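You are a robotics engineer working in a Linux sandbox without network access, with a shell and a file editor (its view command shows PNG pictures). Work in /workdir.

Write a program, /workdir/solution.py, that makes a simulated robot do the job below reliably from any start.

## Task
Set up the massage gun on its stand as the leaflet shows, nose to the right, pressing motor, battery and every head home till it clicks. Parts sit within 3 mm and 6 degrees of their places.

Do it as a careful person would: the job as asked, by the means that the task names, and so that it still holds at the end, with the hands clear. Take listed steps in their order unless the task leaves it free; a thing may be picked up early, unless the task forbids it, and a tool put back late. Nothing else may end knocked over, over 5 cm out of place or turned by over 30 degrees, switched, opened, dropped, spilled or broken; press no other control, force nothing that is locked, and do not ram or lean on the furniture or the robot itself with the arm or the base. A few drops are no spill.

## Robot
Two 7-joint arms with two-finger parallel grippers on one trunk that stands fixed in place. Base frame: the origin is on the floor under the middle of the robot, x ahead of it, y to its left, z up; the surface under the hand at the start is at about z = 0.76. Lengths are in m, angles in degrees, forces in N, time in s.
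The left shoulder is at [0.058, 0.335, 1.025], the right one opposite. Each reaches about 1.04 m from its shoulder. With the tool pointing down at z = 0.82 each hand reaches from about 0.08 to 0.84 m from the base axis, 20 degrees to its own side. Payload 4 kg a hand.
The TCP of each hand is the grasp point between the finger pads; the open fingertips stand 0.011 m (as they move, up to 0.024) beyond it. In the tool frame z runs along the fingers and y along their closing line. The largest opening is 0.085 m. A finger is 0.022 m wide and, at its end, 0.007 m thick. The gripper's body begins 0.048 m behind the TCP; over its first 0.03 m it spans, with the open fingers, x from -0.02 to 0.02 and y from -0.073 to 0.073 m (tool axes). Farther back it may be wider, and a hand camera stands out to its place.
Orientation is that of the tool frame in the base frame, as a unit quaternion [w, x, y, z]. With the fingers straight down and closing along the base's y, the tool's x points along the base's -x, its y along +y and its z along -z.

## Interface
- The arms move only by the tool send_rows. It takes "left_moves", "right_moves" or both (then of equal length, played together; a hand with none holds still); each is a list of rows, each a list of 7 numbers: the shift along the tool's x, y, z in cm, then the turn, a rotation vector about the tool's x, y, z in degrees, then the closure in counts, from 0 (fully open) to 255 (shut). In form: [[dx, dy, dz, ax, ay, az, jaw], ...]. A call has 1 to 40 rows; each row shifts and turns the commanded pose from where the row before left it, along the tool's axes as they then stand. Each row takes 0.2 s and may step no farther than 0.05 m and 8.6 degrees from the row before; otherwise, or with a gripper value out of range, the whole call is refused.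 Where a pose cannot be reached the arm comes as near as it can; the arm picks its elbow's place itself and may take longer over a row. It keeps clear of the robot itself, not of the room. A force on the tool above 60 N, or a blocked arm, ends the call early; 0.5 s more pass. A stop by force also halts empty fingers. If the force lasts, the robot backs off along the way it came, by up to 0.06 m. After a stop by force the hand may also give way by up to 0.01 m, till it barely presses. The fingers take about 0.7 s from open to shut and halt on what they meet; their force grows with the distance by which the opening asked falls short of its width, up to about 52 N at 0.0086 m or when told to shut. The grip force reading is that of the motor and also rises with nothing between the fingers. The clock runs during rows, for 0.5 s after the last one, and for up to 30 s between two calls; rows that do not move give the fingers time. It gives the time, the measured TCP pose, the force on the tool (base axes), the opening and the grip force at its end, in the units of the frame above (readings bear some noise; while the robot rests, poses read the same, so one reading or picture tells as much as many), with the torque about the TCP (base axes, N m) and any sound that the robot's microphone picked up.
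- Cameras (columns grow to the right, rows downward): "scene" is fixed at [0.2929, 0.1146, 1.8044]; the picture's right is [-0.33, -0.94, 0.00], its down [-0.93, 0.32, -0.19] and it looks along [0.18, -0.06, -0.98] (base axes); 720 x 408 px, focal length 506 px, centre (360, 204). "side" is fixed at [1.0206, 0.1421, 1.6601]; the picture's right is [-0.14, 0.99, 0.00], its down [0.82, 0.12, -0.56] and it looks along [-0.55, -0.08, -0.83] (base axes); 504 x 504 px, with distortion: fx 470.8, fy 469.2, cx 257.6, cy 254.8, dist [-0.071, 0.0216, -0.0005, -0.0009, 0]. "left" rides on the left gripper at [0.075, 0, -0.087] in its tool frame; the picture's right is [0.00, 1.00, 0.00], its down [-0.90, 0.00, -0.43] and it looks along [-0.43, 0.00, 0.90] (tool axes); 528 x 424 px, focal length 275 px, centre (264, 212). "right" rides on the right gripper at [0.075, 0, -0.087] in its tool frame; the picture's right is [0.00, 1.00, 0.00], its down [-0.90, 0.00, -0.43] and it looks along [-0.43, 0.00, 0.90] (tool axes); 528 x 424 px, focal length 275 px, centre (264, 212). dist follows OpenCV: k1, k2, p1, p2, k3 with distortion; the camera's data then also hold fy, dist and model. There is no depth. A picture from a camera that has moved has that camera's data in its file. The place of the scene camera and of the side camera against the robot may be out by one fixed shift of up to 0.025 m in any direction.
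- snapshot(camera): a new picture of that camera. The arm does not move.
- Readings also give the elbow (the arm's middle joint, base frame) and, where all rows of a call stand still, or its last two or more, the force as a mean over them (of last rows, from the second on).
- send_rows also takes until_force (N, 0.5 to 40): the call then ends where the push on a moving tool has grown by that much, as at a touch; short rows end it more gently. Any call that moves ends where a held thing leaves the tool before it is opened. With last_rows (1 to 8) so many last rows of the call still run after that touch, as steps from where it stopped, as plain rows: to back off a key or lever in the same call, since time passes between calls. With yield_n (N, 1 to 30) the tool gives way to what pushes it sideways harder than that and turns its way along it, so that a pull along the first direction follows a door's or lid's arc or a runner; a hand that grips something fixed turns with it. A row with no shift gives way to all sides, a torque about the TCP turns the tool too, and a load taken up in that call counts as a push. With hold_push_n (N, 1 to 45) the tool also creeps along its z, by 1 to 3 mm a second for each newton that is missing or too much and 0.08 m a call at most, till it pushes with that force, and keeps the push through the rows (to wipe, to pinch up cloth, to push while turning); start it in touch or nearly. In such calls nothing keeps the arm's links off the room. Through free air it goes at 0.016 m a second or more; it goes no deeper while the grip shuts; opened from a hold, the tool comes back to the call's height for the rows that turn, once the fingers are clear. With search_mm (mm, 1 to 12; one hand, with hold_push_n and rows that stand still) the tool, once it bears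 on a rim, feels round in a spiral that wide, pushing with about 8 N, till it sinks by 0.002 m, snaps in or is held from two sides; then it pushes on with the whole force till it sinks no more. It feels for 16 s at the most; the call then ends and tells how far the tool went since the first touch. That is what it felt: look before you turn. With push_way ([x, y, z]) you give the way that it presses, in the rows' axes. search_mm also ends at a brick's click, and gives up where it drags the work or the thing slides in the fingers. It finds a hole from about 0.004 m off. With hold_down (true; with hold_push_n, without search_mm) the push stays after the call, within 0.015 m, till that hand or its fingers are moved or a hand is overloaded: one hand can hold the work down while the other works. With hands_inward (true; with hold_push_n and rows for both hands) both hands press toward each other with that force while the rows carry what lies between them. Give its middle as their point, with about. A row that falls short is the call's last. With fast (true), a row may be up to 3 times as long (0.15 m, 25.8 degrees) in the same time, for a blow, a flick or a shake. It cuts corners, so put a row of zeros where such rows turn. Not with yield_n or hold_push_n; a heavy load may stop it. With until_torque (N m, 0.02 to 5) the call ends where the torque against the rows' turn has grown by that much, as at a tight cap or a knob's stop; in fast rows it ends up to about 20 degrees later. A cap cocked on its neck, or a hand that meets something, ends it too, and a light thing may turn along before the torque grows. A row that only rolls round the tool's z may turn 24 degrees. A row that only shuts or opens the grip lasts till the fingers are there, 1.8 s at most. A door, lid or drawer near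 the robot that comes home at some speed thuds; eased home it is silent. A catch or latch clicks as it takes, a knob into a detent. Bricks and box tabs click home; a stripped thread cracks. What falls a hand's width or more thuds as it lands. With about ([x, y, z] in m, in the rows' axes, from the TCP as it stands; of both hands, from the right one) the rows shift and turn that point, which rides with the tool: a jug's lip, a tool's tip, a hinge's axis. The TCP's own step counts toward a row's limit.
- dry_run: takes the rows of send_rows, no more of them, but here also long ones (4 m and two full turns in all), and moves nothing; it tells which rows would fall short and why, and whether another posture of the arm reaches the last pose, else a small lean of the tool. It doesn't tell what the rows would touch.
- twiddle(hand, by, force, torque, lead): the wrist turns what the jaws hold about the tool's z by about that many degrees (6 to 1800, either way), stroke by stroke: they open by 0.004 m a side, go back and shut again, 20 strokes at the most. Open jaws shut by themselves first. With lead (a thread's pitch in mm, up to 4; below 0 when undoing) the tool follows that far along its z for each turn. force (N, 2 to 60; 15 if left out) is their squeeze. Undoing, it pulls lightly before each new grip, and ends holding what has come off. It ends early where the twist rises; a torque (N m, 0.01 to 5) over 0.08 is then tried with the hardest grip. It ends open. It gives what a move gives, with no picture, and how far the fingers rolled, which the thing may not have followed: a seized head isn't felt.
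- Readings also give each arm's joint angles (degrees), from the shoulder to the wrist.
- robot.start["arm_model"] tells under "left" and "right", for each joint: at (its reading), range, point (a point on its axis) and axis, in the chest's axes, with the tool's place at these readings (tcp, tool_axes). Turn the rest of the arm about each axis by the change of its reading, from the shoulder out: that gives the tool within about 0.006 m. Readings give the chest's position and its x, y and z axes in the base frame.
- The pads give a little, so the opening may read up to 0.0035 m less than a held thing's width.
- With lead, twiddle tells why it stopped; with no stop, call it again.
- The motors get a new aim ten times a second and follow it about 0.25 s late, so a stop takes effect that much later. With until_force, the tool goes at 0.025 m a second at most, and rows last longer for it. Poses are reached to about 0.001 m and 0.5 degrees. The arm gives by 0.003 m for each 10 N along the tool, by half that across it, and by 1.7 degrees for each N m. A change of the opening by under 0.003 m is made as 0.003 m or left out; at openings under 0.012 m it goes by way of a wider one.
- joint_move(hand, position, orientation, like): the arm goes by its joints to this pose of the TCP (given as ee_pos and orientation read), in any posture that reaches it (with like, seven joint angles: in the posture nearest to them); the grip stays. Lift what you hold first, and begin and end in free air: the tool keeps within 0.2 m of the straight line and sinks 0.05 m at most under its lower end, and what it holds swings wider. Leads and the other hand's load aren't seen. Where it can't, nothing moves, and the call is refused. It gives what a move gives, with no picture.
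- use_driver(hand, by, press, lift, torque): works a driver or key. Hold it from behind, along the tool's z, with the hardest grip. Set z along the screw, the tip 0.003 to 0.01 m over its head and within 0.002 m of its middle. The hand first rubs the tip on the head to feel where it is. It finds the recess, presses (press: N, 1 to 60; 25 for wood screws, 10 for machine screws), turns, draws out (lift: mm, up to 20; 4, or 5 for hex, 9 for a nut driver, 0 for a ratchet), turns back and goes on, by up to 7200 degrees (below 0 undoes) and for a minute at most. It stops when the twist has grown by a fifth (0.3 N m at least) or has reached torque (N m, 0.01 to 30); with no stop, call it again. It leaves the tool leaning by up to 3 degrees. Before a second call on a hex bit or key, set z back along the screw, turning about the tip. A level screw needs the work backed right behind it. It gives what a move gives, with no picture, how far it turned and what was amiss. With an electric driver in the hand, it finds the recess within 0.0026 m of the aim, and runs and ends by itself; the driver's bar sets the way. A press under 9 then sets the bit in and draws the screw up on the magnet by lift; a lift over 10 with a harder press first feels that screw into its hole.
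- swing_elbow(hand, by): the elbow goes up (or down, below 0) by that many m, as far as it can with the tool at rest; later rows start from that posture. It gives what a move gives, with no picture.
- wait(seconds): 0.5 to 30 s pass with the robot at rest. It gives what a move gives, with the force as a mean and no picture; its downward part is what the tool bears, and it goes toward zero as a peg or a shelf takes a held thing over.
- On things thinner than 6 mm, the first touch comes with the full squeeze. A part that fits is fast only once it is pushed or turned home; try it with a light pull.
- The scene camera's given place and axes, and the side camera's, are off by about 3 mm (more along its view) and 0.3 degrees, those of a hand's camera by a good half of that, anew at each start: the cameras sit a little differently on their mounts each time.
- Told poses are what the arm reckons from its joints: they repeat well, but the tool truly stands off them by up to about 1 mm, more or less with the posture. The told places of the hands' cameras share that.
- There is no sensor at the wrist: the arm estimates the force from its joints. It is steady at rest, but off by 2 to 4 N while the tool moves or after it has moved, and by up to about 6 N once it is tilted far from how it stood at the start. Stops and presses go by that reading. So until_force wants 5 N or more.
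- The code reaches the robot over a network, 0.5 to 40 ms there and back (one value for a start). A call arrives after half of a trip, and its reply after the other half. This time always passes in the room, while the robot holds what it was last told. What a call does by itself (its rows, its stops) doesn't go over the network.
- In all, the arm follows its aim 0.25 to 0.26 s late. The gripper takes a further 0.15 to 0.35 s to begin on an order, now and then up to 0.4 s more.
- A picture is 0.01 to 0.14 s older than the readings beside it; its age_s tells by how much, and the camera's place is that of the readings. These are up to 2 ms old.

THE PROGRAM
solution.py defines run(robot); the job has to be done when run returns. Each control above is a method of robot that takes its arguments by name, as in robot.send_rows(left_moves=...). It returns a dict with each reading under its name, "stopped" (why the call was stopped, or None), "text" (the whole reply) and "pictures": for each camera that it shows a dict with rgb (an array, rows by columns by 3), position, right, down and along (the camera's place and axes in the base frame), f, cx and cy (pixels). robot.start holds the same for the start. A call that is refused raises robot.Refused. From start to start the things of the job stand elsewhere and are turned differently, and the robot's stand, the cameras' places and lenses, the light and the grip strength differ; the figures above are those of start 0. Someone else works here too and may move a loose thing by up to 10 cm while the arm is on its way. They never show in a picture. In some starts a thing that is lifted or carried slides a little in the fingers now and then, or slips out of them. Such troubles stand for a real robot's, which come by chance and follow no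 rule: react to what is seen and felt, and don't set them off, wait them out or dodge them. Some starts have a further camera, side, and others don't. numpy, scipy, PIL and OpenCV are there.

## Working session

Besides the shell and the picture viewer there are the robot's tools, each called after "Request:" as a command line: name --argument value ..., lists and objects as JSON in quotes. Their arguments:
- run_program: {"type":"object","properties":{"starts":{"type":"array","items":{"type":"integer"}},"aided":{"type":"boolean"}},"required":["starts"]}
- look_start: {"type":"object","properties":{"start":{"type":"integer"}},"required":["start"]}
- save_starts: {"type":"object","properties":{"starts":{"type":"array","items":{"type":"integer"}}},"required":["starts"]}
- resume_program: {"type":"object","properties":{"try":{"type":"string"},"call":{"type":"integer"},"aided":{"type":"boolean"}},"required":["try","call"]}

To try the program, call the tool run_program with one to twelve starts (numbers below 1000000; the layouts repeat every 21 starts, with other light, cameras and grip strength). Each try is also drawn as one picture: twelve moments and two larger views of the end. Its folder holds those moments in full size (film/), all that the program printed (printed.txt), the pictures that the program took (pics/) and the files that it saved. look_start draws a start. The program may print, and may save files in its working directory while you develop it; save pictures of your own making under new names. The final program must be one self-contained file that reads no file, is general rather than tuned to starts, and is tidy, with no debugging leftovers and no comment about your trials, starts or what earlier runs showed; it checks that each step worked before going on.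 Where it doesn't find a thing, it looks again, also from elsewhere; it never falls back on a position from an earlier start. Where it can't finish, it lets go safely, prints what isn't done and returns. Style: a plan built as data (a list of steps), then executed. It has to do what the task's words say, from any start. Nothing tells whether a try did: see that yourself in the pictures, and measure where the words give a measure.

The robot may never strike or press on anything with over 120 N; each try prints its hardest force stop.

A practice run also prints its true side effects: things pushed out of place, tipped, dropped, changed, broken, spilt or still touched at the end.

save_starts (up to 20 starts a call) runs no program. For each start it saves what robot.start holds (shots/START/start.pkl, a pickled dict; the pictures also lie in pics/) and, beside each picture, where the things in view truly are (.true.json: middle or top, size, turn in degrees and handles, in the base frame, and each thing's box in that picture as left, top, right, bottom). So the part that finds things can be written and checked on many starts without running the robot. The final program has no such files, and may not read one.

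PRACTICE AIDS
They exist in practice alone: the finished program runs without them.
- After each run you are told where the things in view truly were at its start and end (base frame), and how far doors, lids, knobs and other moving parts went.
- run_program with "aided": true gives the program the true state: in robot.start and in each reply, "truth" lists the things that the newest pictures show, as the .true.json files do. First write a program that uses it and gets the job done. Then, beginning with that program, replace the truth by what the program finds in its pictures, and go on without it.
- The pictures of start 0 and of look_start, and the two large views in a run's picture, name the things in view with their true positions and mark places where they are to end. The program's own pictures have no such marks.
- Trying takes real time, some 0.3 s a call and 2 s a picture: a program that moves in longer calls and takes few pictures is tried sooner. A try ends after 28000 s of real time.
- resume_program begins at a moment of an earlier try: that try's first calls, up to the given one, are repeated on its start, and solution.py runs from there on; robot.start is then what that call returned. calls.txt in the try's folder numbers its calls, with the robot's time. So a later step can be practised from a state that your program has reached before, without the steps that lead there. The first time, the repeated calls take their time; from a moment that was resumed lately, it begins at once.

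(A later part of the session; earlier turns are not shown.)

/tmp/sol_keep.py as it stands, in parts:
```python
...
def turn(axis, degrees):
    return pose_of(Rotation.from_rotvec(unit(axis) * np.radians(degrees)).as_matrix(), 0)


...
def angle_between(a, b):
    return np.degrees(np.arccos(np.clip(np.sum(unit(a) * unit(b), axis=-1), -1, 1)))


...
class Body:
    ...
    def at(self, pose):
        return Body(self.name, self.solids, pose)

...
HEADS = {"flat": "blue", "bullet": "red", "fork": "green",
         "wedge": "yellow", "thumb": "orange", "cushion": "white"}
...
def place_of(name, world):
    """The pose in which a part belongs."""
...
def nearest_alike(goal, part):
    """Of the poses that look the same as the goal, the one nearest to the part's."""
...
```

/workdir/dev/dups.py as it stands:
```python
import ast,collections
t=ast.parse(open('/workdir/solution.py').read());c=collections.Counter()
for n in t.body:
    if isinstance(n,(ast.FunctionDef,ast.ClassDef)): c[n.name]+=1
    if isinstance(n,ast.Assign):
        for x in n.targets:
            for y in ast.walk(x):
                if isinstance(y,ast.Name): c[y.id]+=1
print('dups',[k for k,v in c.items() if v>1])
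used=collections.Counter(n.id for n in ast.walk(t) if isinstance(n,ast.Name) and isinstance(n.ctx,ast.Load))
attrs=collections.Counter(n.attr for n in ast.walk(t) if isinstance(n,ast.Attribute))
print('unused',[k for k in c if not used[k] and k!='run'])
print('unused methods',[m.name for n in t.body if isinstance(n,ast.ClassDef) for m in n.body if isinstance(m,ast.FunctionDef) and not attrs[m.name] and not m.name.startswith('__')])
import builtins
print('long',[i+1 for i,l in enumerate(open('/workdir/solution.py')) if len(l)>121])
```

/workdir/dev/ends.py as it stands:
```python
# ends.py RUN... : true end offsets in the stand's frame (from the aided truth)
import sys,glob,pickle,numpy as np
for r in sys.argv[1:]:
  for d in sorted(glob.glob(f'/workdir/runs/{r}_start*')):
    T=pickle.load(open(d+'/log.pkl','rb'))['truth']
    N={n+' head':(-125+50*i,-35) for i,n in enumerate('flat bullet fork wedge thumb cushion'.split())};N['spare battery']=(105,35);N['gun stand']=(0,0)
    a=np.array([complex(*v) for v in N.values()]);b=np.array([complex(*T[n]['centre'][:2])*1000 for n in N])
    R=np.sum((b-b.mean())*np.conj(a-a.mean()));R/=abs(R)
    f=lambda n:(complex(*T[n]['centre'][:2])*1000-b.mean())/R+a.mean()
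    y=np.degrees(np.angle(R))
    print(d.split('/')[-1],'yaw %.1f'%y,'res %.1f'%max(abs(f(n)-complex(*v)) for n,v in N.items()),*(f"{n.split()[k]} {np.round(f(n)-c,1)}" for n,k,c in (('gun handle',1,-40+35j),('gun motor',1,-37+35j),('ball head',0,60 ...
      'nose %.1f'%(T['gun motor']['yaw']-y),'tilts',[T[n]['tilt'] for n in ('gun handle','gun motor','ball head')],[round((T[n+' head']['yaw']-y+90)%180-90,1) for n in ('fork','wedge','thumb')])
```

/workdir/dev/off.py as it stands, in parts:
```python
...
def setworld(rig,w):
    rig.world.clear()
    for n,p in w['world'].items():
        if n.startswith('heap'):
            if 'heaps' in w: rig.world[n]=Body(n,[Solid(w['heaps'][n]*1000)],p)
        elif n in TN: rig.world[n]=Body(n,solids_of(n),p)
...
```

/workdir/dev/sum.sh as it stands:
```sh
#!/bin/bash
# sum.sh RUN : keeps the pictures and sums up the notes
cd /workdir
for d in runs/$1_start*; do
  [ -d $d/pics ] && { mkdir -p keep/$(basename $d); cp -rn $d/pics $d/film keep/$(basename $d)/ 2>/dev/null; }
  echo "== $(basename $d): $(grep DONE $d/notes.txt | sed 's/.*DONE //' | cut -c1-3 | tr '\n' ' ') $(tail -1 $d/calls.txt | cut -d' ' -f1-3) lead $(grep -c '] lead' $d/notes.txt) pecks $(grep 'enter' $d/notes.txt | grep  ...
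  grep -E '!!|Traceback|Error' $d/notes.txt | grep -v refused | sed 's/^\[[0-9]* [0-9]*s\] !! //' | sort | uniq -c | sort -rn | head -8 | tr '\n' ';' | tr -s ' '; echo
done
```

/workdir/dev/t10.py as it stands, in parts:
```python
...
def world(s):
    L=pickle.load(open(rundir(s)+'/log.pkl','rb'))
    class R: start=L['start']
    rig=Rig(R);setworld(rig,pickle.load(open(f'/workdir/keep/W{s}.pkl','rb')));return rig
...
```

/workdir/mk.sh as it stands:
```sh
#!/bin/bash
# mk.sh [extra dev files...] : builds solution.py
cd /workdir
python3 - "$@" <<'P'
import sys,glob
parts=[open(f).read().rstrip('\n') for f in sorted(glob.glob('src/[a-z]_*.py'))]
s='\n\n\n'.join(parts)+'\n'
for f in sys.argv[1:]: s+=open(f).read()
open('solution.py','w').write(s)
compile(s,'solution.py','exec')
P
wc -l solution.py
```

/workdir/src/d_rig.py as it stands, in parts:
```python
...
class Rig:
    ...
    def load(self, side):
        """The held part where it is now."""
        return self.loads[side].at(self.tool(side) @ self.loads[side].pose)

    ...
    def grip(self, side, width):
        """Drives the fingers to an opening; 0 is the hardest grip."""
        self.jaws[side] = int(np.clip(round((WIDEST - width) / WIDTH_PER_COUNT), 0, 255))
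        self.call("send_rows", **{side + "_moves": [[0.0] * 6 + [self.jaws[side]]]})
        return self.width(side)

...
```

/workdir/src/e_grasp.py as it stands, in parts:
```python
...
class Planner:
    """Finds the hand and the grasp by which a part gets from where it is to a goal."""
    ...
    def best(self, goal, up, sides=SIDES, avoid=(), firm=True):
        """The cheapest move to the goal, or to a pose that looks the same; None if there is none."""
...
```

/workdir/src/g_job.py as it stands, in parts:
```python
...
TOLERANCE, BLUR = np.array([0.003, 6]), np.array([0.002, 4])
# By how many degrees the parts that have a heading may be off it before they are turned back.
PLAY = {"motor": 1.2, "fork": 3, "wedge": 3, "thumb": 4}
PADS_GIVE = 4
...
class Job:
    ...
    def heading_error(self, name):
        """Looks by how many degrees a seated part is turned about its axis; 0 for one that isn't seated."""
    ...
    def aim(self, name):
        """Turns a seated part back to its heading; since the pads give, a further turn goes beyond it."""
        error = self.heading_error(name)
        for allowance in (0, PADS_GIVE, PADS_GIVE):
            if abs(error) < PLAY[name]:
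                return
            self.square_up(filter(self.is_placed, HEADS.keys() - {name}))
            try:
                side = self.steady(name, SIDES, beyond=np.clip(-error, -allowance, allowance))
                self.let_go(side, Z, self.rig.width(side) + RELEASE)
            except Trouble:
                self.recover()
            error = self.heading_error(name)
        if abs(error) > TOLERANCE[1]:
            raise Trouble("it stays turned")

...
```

```bash
cd /workdir; bash dev/sum.sh 040; python3 dev/ends.py 040; grep -n -i -A40 'next_move thumb' runs/040_start2001/notes.txt | cut -c1-330 | head -90
```

```text
== 040_start1724: bat han mot bal for wed thu cus bul fla  993 1441.8 s lead 1 pecks 0
 1 there is no way to the motor; 1 the battery isn't where it was;
== 040_start2001: bat han mot bal for wed thu cus bul fla  969 1436.7 s lead 0 pecks 0
 2 there is no room to hold the thumb; 1 out of place: thumb; 1 it stays turned;
== 040_start2002: bat han mot bal for wed thu cus bul fla  820 1145.2 s lead 1 pecks 0

== 040_start2003: bat han mot bal for wed thu cus bul fla  930 1389.2 s lead 0 pecks 0

== 040_start2004: bat han mot bal for wed thu cus bul fla  852 1213.1 s lead 0 pecks 1

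== 040_start2005: bat han mot bal for wed thu cus bul fla  1236 1912.8 s lead 0 pecks 1
 2 the cushion has slid in the fingers; 1 the right arm was stopped on its way; 1 the battery has slipped out of the fingers;
== 040_start2006: bat han mot bal for wed thu cus bul fla  950 1422.8 s lead 1 pecks 0
 1 there is no place to look from;
== 040_start2007: bat han mot bal for wed thu cus bul fla  892 1306.0 s lead 0 pecks 0

== 040_start2008: bat han mot bal for wed thu cus bul fla  836 1213.3 s lead 1 pecks 0

== 040_start2009: bat han mot bal for wed thu cus bul fla  925 1343.3 s lead 0 pecks 0

== 040_start2010: bat han mot bal for wed thu cus bul fla  816 1144.6 s lead 0 pecks 0

== 040_start677059: bat han mot bal for wed thu cus bul fla  971 1458.9 s lead 0 pecks 1
 2 the right arm was stopped on its way;
040_start1724 yaw -93.7 res 0.9 handle (0.3+0.7j) motor (0.2+0.9j) ball (0.4+1.2j) nose 0.7 tilts [0, 0, 90] [np.float64(-0.3), np.float64(-0.3), np.float64(1.7)]
040_start2001 yaw -88.5 res 1.3 handle (0.1+0.8j) motor (0.1+0.7j) ball (0.1+1.2j) nose 0.5 tilts [0, 0, 90] [np.float64(0.5), np.float64(-0.5), np.float64(9.5)]
040_start2002 yaw -90.0 res 1.5 handle (-0+0.5j) motor (-0+0.5j) ball (-0+0.5j) nose 0.0 tilts [0, 0, 90] [np.float64(-2.0), np.float64(0.0), np.float64(0.0)]
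040_start2003 yaw -88.4 res 1.0 handle (-0+0.1j) motor (-0+0.1j) ball 0.3j nose 0.4 tilts [0, 0, 90] [np.float64(-0.6), np.float64(0.4), np.float64(-0.6)]
040_start2004 yaw -88.6 res 1.2 handle (0.6+0.8j) motor (0.6+0.7j) ball (0.7+1.4j) nose 0.6 tilts [0, 0, 90] [np.float64(-0.4), np.float64(-0.4), np.float64(-1.4)]
040_start2005 yaw -94.8 res 1.3 handle 0.5j motor 0.8j ball (-0.6+0.8j) nose 0.8 tilts [0, 0, 90] [np.float64(-0.2), np.float64(0.8), np.float64(-2.2)]
040_start2006 yaw -94.8 res 0.5 handle (-0.2+0.2j) motor (-0.2+0.5j) ball 1.6j nose 0.8 tilts [0, 0, 90] [np.float64(-0.2), np.float64(-0.2), np.float64(1.8)]
040_start2007 yaw -90.9 res 1.1 handle (0.2+0.3j) motor (0.2+0.4j) ball (0.2+0.9j) nose -0.1 tilts [0, 0, 90] [np.float64(-0.1), np.float64(-0.1), np.float64(-0.1)]
040_start2008 yaw -90.0 res 0.9 handle 0.1j motor 0.1j ball 0.1j nose -0.0 tilts [0, 0, 90] [np.float64(-0.0), np.float64(-0.0), np.float64(-1.0)]
040_start2009 yaw -90.7 res 1.3 handle (1+0.3j) motor (1+0.4j) ball (1+1.6j) nose 0.7 tilts [0, 0, 90] [np.float64(-0.3), np.float64(-0.3), np.float64(0.7)]
040_start2010 yaw -89.9 res 0.7 handle (1.1+0.4j) motor (1.1+0.4j) ball (1.2+1.1j) nose -0.1 tilts [0, 0, 90] [np.float64(-0.1), np.float64(0.9), np.float64(-1.1)]
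040_start677059 yaw -91.1 res 1.4 handle (-0.3-0.1j) motor (-0.3-0j) ball (0.7+0.8j) nose 1.1 tilts [0, 0, 90] [np.float64(0.1), np.float64(1.1), np.float64(-0.9)]
85:[508 775s] next_move thumb direct r1.1 p45 z44 w21+20
86-[527 807s] grasp thumb w20.7/21 err[0.5 -0.1 -0.0] t0/0
87-[546 840s] measure thumb n2 q0.51 host0.59 chg 2.5mm 2.2deg off[4.3 0.7 61.2] 2.2deg err[0.1 0.3 0.2] t2/2
88-[551 844s] measure thumb n2 q0.54 host0.61 chg 1.1mm 1.1deg off[1.7 0.4 27.0] 1.2deg err[1.3 0.3 -0.1] t1/1
89-[553 848s] enter thumb F2:11.6/[-0.3 -1.2]/0.3 True
90-[564 858s] press thumb F3:11.6/[-0.3 -1.0]/0.4 | F7:11.5/[-0.4 -1.1]/0.4 | F4:6.6/[-0.1 -1.0]/0.4 | F9:6.3/[-0.1 -1.0]/0.4 | F12:5.8/[-0.2 -1.2]/0.5 | F17:5.2/[-0.3 -1.0]/0.6 | F20:4.7/[-0.4 -1.1]/0.7 | F25:4.0/[-0.2 -1.2]/0.8 | F29:3.8/[-0.2 -1.2]/0.9 | HEAVE F1:-0.4/[0.8 0.1]/0.7 click | F2:-0.3/[1.2 0.1]/0.4 True
91-[567 863s] install DONE thumb
92-[580 878s] verify thumb:1.5mm 2.4deg
93-[580 878s] heading_error thumb 2.4 true 183 tilt 1
94-[595 901s] locate cushion q0.82 err[1.2 1.2 0.5] t0/0
95-[595 901s] next_move cushion direct r0.4 p30 z35 w36+20
96-[603 914s] grasp cushion w36.1/36 err[0.3 1.0 0.8] t0/0
97-[626 947s] measure cushion n2 q0.57 host0.52 chg 2.2mm 1.2deg off[1.2 0.6 58.1] 1.4deg err[0.5 -0.5 -0.0] t1/0
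98-[631 952s] measure cushion n2 q0.59 host0.50 chg 0.7mm 0.6deg off[0.6 -0.5 27.3] 0.5deg err[0.6 -0.5 0.2] t0/1
99-[633 956s] enter cushion F2:12.6/[-0.9 -0.9]/0.2 True
100-[643 965s] press cushion F7:12.6/[-0.6 -0.8]/0.2 | F11:12.1/[-0.6 -0.7]/0.2 | F10:8.1/[-0.7 -0.6]/0.2 | F14:6.9/[-0.4 -0.6]/0.3 | F17:6.1/[-0.6 -0.6]/0.3 | F21:5.7/[-0.6 -0.7]/0.3 | F26:4.9/[-0.6 -0.5]/0.4 | F29:4.5/[-0.1 -0.5]/0.5 | HEAVE F5:0.0/[0.1 -0.4]/0.7 click | F4:0.1/[0.3 -0.6]/0.3 True
101-[646 971s] install DONE cushion
102-[656 984s] locate bullet q0.74 err[1.3 -0.2 -1.2] t92/92
103-[656 984s] locate flat q0.65 err[1.1 0.5 -1.0] t74/75
104-[656 984s] next_move flat DETOUR r5.5 p75 z44 w38+20
105-[664 998s] locate flat q0.70 err[1.0 -0.1 -1.1] t74/75
106-[664 998s] locate bullet q0.67 err[1.2 -0.6 -1.4] t91/92
107-[677 1019s] grasp flat w37.5/38 err[0.7 0.2 -1.0] t74/75
108-[688 1036s]    * send_rows 6 touch
109-[692 1046s] lay_down 
110-[700 1056s] locate bullet q0.60 err[1.4 -0.3 -1.4] t92/92
111-[700 1056s] next_move bullet direct r2.8 p90 z52 w22+20
112-[708 1071s] grasp bullet w22.1/22 err[0.6 0.5 -1.5] t92/92
113-[735 1115s] measure bullet n2 q0.57 host0.62 chg 0.7mm 0.4deg off[0.6 -0.2 60.6] 0.3deg err[0.3 -0.1 0.5] t0/1
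114-[740 1120s] measure bullet n2 q0.59 host0.58 chg 0.3mm 0.4deg off[0.3 -0.6 27.6] 0.2deg err[1.1 -0.7 0.6] t0/1
115-[742 1124s] enter bullet F6:6.0/[-0.1 -0.3]/0.3 True
116-[750 1131s] press bullet F10:5.9/[-0.2 -0.3]/0.4 | F14:5.8/[-0.3 -0.0]/0.7 | F18:5.3/[-0.3 -0.1]/1.0 | F21:4.9/[-0.1 -0.4]/0.5 | F25:4.2/[0.4 -0.1]/0.7 | F27:3.7/[0.1 0.0]/1.0 | F25:-0.4/[0.4 -0.2]/0.8 click | F5:-0.3/[0.6 -0.2]/0.6 True
117-[753 1137s] install DONE bullet
118-[769 1162s] locate flat q0.61 err[1.0 0.1 -1.0] t74/75
119-[769 1162s] next_move flat direct r1.0 p60 z44 w38+20
120-[777 1174s] grasp flat w37.5/38 err[0.0 -0.3 0.2] t73/75
121-[798 1207s] measure flat n2 q0.69 host0.54 chg 1.5mm 1.7deg off[1.5 2.0 60.8] 1.4deg err[0.9 -0.2 -0.3] t1/1
122-[803 1212s] measure flat n2 q0.60 host0.44 chg 0.7mm 0.7deg off[0.9 -0.5 27.6] 0.8deg err[0.7 -0.3 0.3] t1/2
123-[805 1216s] enter flat F5:12.4/[0.4 -0.7]/0.4 True
124-[823 1233s] press flat F7:12.5/[0.3 -1.1]/0.4 | F11:12.4/[0.3 -0.9]/0.4 | F14:12.0/[0.3 -0.9]/0.4 | F10:6.6/[0.2 -1.1]/0.4 | F14:6.5/[0.1 -0.9]/0.5 | F18:6.2/[0.4 -1.0]/0.5 | F22:5.8/[0.3 -0.9]/0.7 | F25:5.0/[0.3 -0.7]/0.8 | F28:4.8/[0.4 -1.0]/1.2 | HEAVE F6:3.5/[0.7 -1.6]/1.6 | F9:3.6/[0.9 -1.7]/1.3 | F13:3.6/[1.0 -1.7]/1.5
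125-[826 1239s] install DONE flat
```

```bash
cd /workdir; sed -n '126,170p' runs/040_start2001/notes.txt | cut -c1-330; sed -n 124p runs/040_start2001/notes.txt | cut -c300-; python3 - <<'P'
import pickle
L=pickle.load(open('runs/040_start2001/log.pkl','rb'))
last=None
for l in L['log']:
    t=l['truth'].get('thumb head')
    if t and l['call']>540:
        k=(t['yaw'],t['tilt'])
        if k!=last: print(l['call'],l['tag'],l['side'],k,t['centre'])
        last=k
P
```

```text
[844 1264s] verify battery:0.2mm 0.4deg handle:1.9mm 0.7deg motor:2.1mm 1.3deg ball:1.2mm 0.1deg fork:0.7mm 0.8deg wedge:1.0mm 1.8deg thumb:1.6mm 0.6deg cushion:1.4mm 0.2deg bullet:1.0mm 0.7deg flat:0.3mm 0.3deg
[860 1285s] verify motor:2.0mm 1.1deg
[860 1285s] heading_error motor 0.4 true 1 tilt 0
[875 1304s] verify fork:0.6mm 1.2deg
[875 1304s] heading_error fork 1.1 true 181 tilt 0
[886 1316s] verify wedge:0.9mm 0.4deg
[886 1316s] heading_error wedge 0.3 true 0 tilt 0
[902 1338s] verify thumb:0.6mm 4.1deg
[902 1338s] heading_error thumb 4.0 true 182 tilt 0
[915 1361s] grasp thumb w26.9/28 err[-1.9 0.2 1.1] t0/0
[916 1362s] steady left
[937 1392s] verify thumb:1.0mm 9.1deg
[937 1392s] heading_error thumb 9.1 true 190 tilt 1
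[937 1392s] !! there is no room to hold the thumb
[951 1411s] verify thumb:0.5mm 12.0deg
[951 1411s] heading_error thumb 12.0 true 190 tilt 1
[951 1411s] !! there is no room to hold the thumb
[965 1429s] verify thumb:0.4mm 11.5deg
[965 1429s] heading_error thumb 11.5 true 190 tilt 1
[965 1429s] !! it stays turned
[969 1437s] !! out of place: thumb
.3 | F13:3.6/[1.0 -1.7]/1.5 | F16:3.6/[0.9 -1.9]/1.1 | F20:3.6/[0.9 -1.9]/1.1 | F23:3.6/[0.8 -1.8]/1.3 | F28:3.6/[0.9 -2.0]/1.2 | HEAVE F9:-0.5/[0.6 0.0]/1.5 click | F9:-0.5/[0.7 -0.1]/1.3 True
546 insert right left (93.0, 2) [0.627, -0.139, 0.883]
549 insert right right (94.0, 1) [0.626, -0.137, 0.849]
761 inspect flat right (94.0, 0) [0.626, -0.136, 0.822]
829 look_over  right (93.0, 0) [0.626, -0.135, 0.822]
928 grasp  right (101.0, 1) [0.626, -0.136, 0.822]
```

```bash
cd /workdir; grep -n -B3 -A6 'was stopped on its way' runs/040_start677059/notes.txt runs/040_start2005/notes.txt | cut -c1-300; sed -n 1,140p src/b_models.py
```

```text
runs/040_start677059/notes.txt-23-[114 225s] next_move battery direct r1.0 p45 z50 w38+20
runs/040_start677059/notes.txt-24-[124 244s] grasp battery w37.9/38 err[0.8 1.1 1.1] t90/90
runs/040_start677059/notes.txt-25-[129 251s]    * joint_move  stopped (right hand): the held thing left the tool; the commanded pose is now the measured one heard: thud
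runs/040_start677059/notes.txt:26:[129 252s] !! the right arm was stopped on its way
runs/040_start677059/notes.txt-27-[146 274s] locate battery q0.49 err[1.0 -0.2 0.9] t90/90
runs/040_start677059/notes.txt-28-[153 285s] locate battery q0.45 err[1.2 0.9 1.0] t90/90
runs/040_start677059/notes.txt-29-[153 285s] next_move battery direct r1.0 p45 z50 w38+20
runs/040_start677059/notes.txt-30-[163 305s] grasp battery w37.7/38 err[0.1 0.1 0.3] t89/90
runs/040_start677059/notes.txt-31-[181 333s] measure battery n2 q0.69 host0.76 chg 1.8mm 0.6deg off[0.5 0.2 60.1] 0.4deg err[1.0 -0.6 -0.5] t1/1
runs/040_start677059/notes.txt-32-[186 338s] measure battery n2 q0.68 host0.70 chg 1.1mm 0.8deg off[-0.0 -0.8 34.8] 1.0deg err[1.2 -0.3 -0.5] t1/1
--
runs/040_start677059/notes.txt-72-[406 655s] next_move fork DETOUR r5.3 p105 z7 w16+20
runs/040_start677059/notes.txt-73-[417 681s] grasp fork w15.6/16 err[0.6 0.4 1.8] t100/100
runs/040_start677059/notes.txt-74-[420 685s]    * joint_move  stopped (right hand): the held thing left the tool; the commanded pose is now the measured one
runs/040_start677059/notes.txt:75:[420 687s] !! the right arm was stopped on its way
runs/040_start677059/notes.txt-76-[437 710s] locate fork q0.58 err[-0.2 -0.1 1.0] t99/98
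runs/040_start677059/notes.txt-77-[445 722s] locate fork q0.64 err[0.7 0.3 -0.6] t98/98
runs/040_start677059/notes.txt-78-[445 722s] locate flat q0.72 err[0.8 -0.1 0.1] t0/0
runs/040_start677059/notes.txt-79-[445 722s] locate bullet q0.49 err[0.9 1.7 -0.4] t90/92
runs/040_start677059/notes.txt-80-[445 722s] next_move fork direct r2.4 p75 z41 w36+20
runs/040_start677059/notes.txt-81-[461 752s] grasp fork w36.0/36 err[1.3 0.0 -0.2] t98/98
--
runs/040_start2005/notes.txt-19-[211 391s] next_move battery DETOUR r4.4 p90 z36 w72+14
runs/040_start2005/notes.txt-20-[223 420s] grasp battery w72.0/72 err[-0.7 -0.3 -0.7] t90/90
runs/040_start2005/notes.txt-21-[227 425s]    * joint_move  stopped (right hand): the held thing left the tool; the commanded pose is now the measured one
runs/040_start2005/notes.txt:22:[227 427s] !! the right arm was stopped on its way
runs/040_start2005/notes.txt-23-[242 445s] locate battery q0.06 err[-3.9 14.5 8.4] t100/90
runs/040_start2005/notes.txt-24-[251 457s] locate battery q0.47 err[1.2 -0.3 -1.0] t88/90
runs/040_start2005/notes.txt-25-[251 457s] next_move battery DETOUR r3.1 p105 z57 w38+20
runs/040_start2005/notes.txt-26-[259 474s] grasp battery w37.6/38 err[0.4 -0.4 0.2] t90/90
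runs/040_start2005/notes.txt-27-[260 474s]    * send_rows 25 stopped in row 13 (right hand): the held thing left the tool; the commanded pose is now the measured one
runs/040_start2005/notes.txt-28-[262 479s] !! the battery has slipped out of the fingers
# ------------------------------------------------- the things, sizes in mm

ALONG_X = turn(Y, 90)
HEADS = {"flat": "blue", "bullet": "red", "fork": "green",
         "wedge": "yellow", "thumb": "orange", "cushion": "white"}
RINGS = {name: (-125 + 50 * i, -35) for i, name in enumerate(HEADS)}
WELLS = {"handle": (-40, 35, 21.3), "battery": (105, 35, 19.3)}
HOLDERS = [(210, 0), (290, 0), (290, -80), (-210, 0), (-290, 0), (-210, 75), (-290, 75)]
PEG = (-264, -78)
STAND_HEIGHT, BOARD_HEIGHT = 32, 14
SHOULDER = 112
NOSE = (80, 0, 40)


def disc(x, y, z, radius, paint):
    return lathe([(radius, z - 0.2), (radius, z)], paint, shift([x, y, 0]))


def stand_solids():
    solids = [block((-151.7, 151.7), (-71.7, 71.7), (0, STAND_HEIGHT), "grey")]
    for name, (x, y) in RINGS.items():
        solids += [disc(x, y, STAND_HEIGHT + 0.2, 18.5, HEADS[name]),
                   disc(x, y, STAND_HEIGHT + 0.4, 8.3, "black")]
    return solids + [disc(x, y, STAND_HEIGHT + 0.2, r, "black") for x, y, r in WELLS.values()]


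def board_solids():
    top = (BOARD_HEIGHT, 38)
    return [block((-330, 330), (-110, 110), (0, BOARD_HEIGHT), "wood"),
            block((185, 315), (-18, 18), top, "wood"), block((265, 315), (-98, -62), top, "wood"),
            block((-315, -185), (-18, 18), top, "wood"), block((-315, -185), (57, 93), top, "wood"),
            lathe([(22, BOARD_HEIGHT), (22, 26)], "wood", shift([*PEG, 0])),
            lathe([(15, 26), (15, 38)], "wood", shift([*PEG, 0]))]


def holders(board):
    """What stands up from the board."""
    return Body("holders", board.solids[1:], board.pose)


def rounded(levels, paint):
    """A piece with round corners from (half length, half width, corner radius, height) levels."""
    return Solid([(sx * (x - r + r * np.cos(a)), sy * (y - r + r * np.sin(a)), z) for x, y, r, z in levels
                  for sx in (-1, 1) for sy in (-1, 1) for a in np.linspace(0, np.pi / 2, 5)], paint)


def box_solids():
    return [rounded([(116, 78, 26, 0), (127, 89, 28, 160)], "cream"),
            rounded([(136, 98, 36, 160), (136, 98, 36, 177)], "cream"),
            block((-153, 153), (-40, 40), (132, 170))]


def leaflet_solids():
    return [Solid([(x, y, z) for x in (-210, 210) for y, z in ((-96, 0), (0, 265), (96, 0))], "cream")]


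def head_solids(name):
    paint = HEADS.get(name, "black")
    stem = [lathe([(6.5, 0), (8, 1.5), (8, 18)], "black"), lathe([(12, 18), (12, 34)], paint)]
    if name == "fork":
        prong = [(6, 46)] + dome(6, 64.6, 6, steps=3)
        yoke = [(15.7, 6.7, 2.5, 34), (17.8, 8.8, 3.5, 36.3), (17.8, 8.8, 3.5, 44.6), (15.7, 6.7, 2.5, 46.8)]
        return stem + [rounded(yoke, paint)] + [lathe(prong, paint, shift([x, 0, 0]), sides=16) for x in (-11.5, 11.5)]
    if name == "wedge":
        return stem + [rounded([(17, 11.1, 1.5, 35), (17, 3.2, 1.5, 67.2)], paint)]
    profile = {
        "flat": [(12, 34), (18.9, 42), (18.9, 54), (17.4, 55.8)],
        "bullet": [(11, 34), (11, 52.5), (9.9, 60), (6.7, 69), (3.9, 72.5), (0, 73.8)],
        "thumb": [(12, 34), (13.3, 42), (14, 50), (13.4, 57), (10.2, 63.5), (7, 66.5), (0, 68)],
        "cushion": [(18, 33.5)] + dome(18, 58, 6, steps=4),
        "ball": dome(23, 53, 23, -60, 10),
    }[name]
    return stem + [lathe(profile, paint, squash=0.76 if name == "thumb" else 1)]


def motor_solids():
    axis = shift([0, 0, NOSE[2]]) @ ALONG_X
    return [lathe([(20, 0), (20, 24)], "black"),
            lathe([(23.8, -52), (26, -49.8), (26, 30)], "steel", axis), lathe([(26.2, 30), (26.2, 35)], "blue", axis),
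            lathe([(26, 35), (26, 42.4), (16, 58.3)], "steel", axis),
            lathe([(13.8, 58.3), (13.8, NOSE[0])], "steel", axis),
            lathe([(8.2, NOSE[0]), (8.2, NOSE[0] + 0.2)], "black", axis)]


def part_solids(name):
    """A part's pieces; z is its axis, with the end that goes in at 0, and x is its wide way."""
    if name == "battery":
        return [lathe([(17, 0), (18.9, 2), (18.9, 50)], "black"),
                lathe([(18.9, 50), (18.9, 70.5), (17.8, 71.6)], "teal")]
    if name == "handle":
        return [lathe([(19.3, 0), (20.8, 1.5), (20.8, SHOULDER)], "black"),
                lathe([(15, SHOULDER), (15, 122.6)], "steel"), lathe([(15, 122.6), (13.6, 124)], "silver")]
    return motor_solids() if name == "motor" else head_solids(name)


# A hold is a place for the pads: its pose in the part, the turns about the part's axis and the
# tilts about the closing line at which the jaws can close on it, its width, how unwelcome it is,
# and whether it is firm enough to press the part home with.
Hold = namedtuple("Hold", "pose spins tilts width cost firm")
ANY_WAY, FINE_WAY, WIDE_WAY, THIN_WAY = tuple(range(0, 360, 15)), tuple(range(0, 360, 5)), (90, 270), (0, 180)


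def hold(height, spins, width, cost=0.0, roll=0, tilts=range(-135, 136, 15)):
    return Hold(shift(height * MM * Z) @ turn(X, roll), spins, tilts, width * MM, cost, True)


def by_faces(low, high, cost, spins=ANY_WAY, tilts=(0,)):
    """Holds in which the jaws close along the part's axis."""
    return [hold((low + high) / 2, spins, high - low, cost, roll, tilts)._replace(firm=False) for roll in (90, -90)]


# paint, patch: what marks a part out and where; symmetry: the turn about its axis after which it
# looks the same (0 if it is round); rests: how it lies when it has fallen over.
Kind = namedtuple("Kind", "paint patch symmetry rests holds")
NECK = [hold(27, ANY_WAY, 24, 0.5), hold(21, ANY_WAY, 24, 0.6), hold(6, ANY_WAY, 16, 1.0)]
PARTS = {
    "battery": Kind("teal", (0, 0, 61), 0, [turn(X, 90)],
                    [hold(56, ANY_WAY, 37.8), hold(44, ANY_WAY, 37.8), hold(30, FINE_WAY, 37.8),
                     hold(14, FINE_WAY, 37.8, 0.4), *by_faces(0, 71.6, 0.6)]),
    "handle": Kind("silver", (0, 0, 121), 0, [turn(X, 90)],
                   [hold(96, ANY_WAY, 41.6), hold(75, ANY_WAY, 41.6), hold(40, ANY_WAY, 41.6, 0.3)]),
    "motor": Kind("silver", (5, 0, 45), 360, [turn(X, 102), turn(X, -102)],
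                  [hold(40, THIN_WAY, 52, abs(roll) / 80, roll) for roll in (0, 15, -15, 30, -30, 60, -60, 90, -90)]),
    "ball": Kind("black", (0, 0, 53), 0, [turn(X, 73)], [hold(53, ANY_WAY, 45.6), *NECK]),
    "flat": Kind("blue", (0, 0, 44), 0, [turn(X, 75)],
                 [hold(48, ANY_WAY, 37.8), *NECK, *by_faces(0, 55.8, 0.6)]),
    "bullet": Kind("red", (0, 0, 44), 0, [turn(X, 92)],
                   [hold(46, ANY_WAY, 22), hold(40, ANY_WAY, 24, 0.2), hold(52, ANY_WAY, 22, 0.3),
                    *NECK, *by_faces(0, 73.8, 0.9)]),
    "fork": Kind("green", (0, 0, 42), 180, [turn(X, 100), turn(X, 76)],
                 [hold(50, WIDE_WAY, 35.6), hold(42, WIDE_WAY, 35.6, 0.1), hold(60, WIDE_WAY, 35, 0.2),
                  hold(46, THIN_WAY, 17.6, 0.4), *NECK, *by_faces(0, 70.6, 1.0, THIN_WAY, (0, 15, -15))]),
    "wedge": Kind("yellow", (0, 0, 44), 180, [turn(X, 103)],
                  [hold(48, WIDE_WAY, 34), hold(56, WIDE_WAY, 34, 0.1), hold(31, THIN_WAY, 24, 0.6), *NECK]),
    "thumb": Kind("orange", (0, 0, 44), 180, [turn(X, 93)],
                  [hold(50, THIN_WAY, 21.3), hold(50, WIDE_WAY, 28, 0.4), *NECK, *by_faces(0, 68, 0.9)]),
    "cushion": Kind("white", (0, 0, 48), 0, [turn(X, 90)], [hold(47, ANY_WAY, 36), *NECK, *by_faces(0, 64, 0.6)]),
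}
# What each part goes into or onto, and how deep in mm.
SOCKETS = {"battery": ("stand", 26), "handle": ("stand", 26), "motor": ("handle", 12), "ball": ("motor", 18),
```

```bash
cd /workdir; cat > dev/t70.py <<'P'
exec(open('/workdir/dev/off.py').read())
for d in sorted(glob.glob('/workdir/runs/040_*')):
    rig,V,L=load(d,True)
    w=[w for w in L['worlds'] if w['tag']=='verify'][-1];setworld(rig,w);rig.now=w['now']
    for n in HEADS: rig.world[n]=rig.world[n].at(nearest_alike(place_of(n,rig.world),rig.world[n]))
    out=[]
    for name in ('fork','wedge','thumb'):
      for e in (5,12):
        place=rig.world[name].pose;part=rig.world[name].at(place@turn(Z,e))
        pl=Planner(rig,part);full=styles(name);res=[]
        keep=styles
        for width in sorted({s.width for s in full}):
            styles=lambda n,width=width:[s for s in full if s.width==width]
            pl.picks={};m=pl.best(place,Z)
            if m: res.append(f"w{width*1000:.0f}{m.side[0]}{m.cost:.1f}p{angle_between(-m.grip[:3,2],Z):.0f}")
            styles=keep
        out.append(f"{name[:2]}{e}:"+','.join(res))
    print(d.split('start')[-1],' | '.join(out),flush=True)
P
OMP_NUM_THREADS=1 timeout 560 python3 dev/t70.py; grep -h 'heading_error thumb' runs/040_*/notes.txt | awk '{print $5,$7}' | tr '\n' ';'; echo; grep -h -B1 '] steady' runs/040_*/notes.txt | grep grasp | awk '{print $4,$5}' | sort | uniq -c
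```

```text
1724 fo5: | fo12: | we5:w34l3.7p90 | we12:w34l3.7p45 | th5:w28l3.7p15 | th12:
2001 fo5: | fo12: | we5:w34l3.5p75 | we12:w34l3.8p45 | th5:w28r3.6p15 | th12:
2002 fo5: | fo12: | we5:w34l3.4p90 | we12:w34l3.7p45 | th5:w28l3.7p15 | th12:
2003 fo5: | fo12: | we5:w34l3.5p90 | we12:w34l3.7p45 | th5:w28l3.6p15 | th12:
2004 fo5: | fo12: | we5:w34r3.6p90 | we12:w34l3.8p45 | th5:w28r3.6p15 | th12:
2005 fo5: | fo12: | we5:w34r3.5p90 | we12:w34l3.8p45 | th5:w28l3.6p15 | th12:
2006 fo5: | fo12: | we5:w34l3.5p90 | we12:w34l3.7p45 | th5:w28r3.6p15 | th12:
2007 fo5: | fo12: | we5:w34l3.5p90 | we12:w34l3.7p45 | th5:w28l3.6p15 | th12:
2008 fo5: | fo12: | we5:w34l3.5p75 | we12:w34l3.8p45 | th5:w28r3.6p15 | th12:
2009 fo5: | fo12: | we5:w34l3.5p90 | we12:w34l3.7p45 | th5:w28l3.6p15 | th12:
2010 fo5: | fo12: | we5:w34r3.7p90 | we12:w34r4.0p45 | th5:w28l3.6p15 | th12:
677059 fo5: | fo12: | we5:w34l3.4p90 | we12:w34l3.7p45 | th5:w28l3.8p60 | th12:
3.3 182;3.2 182;2.4 183;4.0 182;9.1 190;12.0 190;11.5 190;0.3 180;1.1 180;-0.3 179;0.1 179;1.1 -1;-1.3 -1;-1.3 178;-1.9 178;2.3 182;2.3 182;-1.9 180;2.4 180;-1.4 179;0.5 179;0.9 181;2.1 181;0.8 -1;1.1 -1;2.2 179;-0.0 179;
      4 motor w51.4/52
      5 motor w51.5/52
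      3 motor w51.6/52
      2 motor w51.7/52
      1 motor w52.1/52
      1 thumb w26.9/28
```

```bash
cd /workdir; python3 - <<'P'
s=open('src/g_job.py').read()
s=s.replace('"wedge": 3, "thumb": 4}','"wedge": 3, "thumb": 3}')
old='''        """Turns a seated part back to its heading; since the pads give, a further turn goes beyond it."""
        error = self.heading_error(name)
        for allowance in (0, PADS_GIVE, PADS_GIVE):
            if abs(error) < PLAY[name]:
                return
'''
new='''        """Turns a seated part back to its heading; since the pads give, a further turn goes beyond it.

        A head in the full row leaves the fingers little room, so it is only taken hold of if it is out of tolerance.
        """
        hemmed_in = name in HEADS and HEADS.keys() <= set(self.eyes.seated)
        error = self.heading_error(name)
        for allowance in (0, PADS_GIVE, PADS_GIVE):
            if abs(error) < (TOLERANCE[1] if hemmed_in else PLAY[name]):
                return
'''
assert old in s
open('src/g_job.py','w').write(s.replace(old,new))
P
./mk.sh; python3 dev/dups.py; ./mk.sh dev/wrap.py dev/trace.py
```

```text
2431 solution.py
dups []
unused []
unused methods ['face', 'review', 'aim', 'withdraw', 'check']
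long []
2563 solution.py
```

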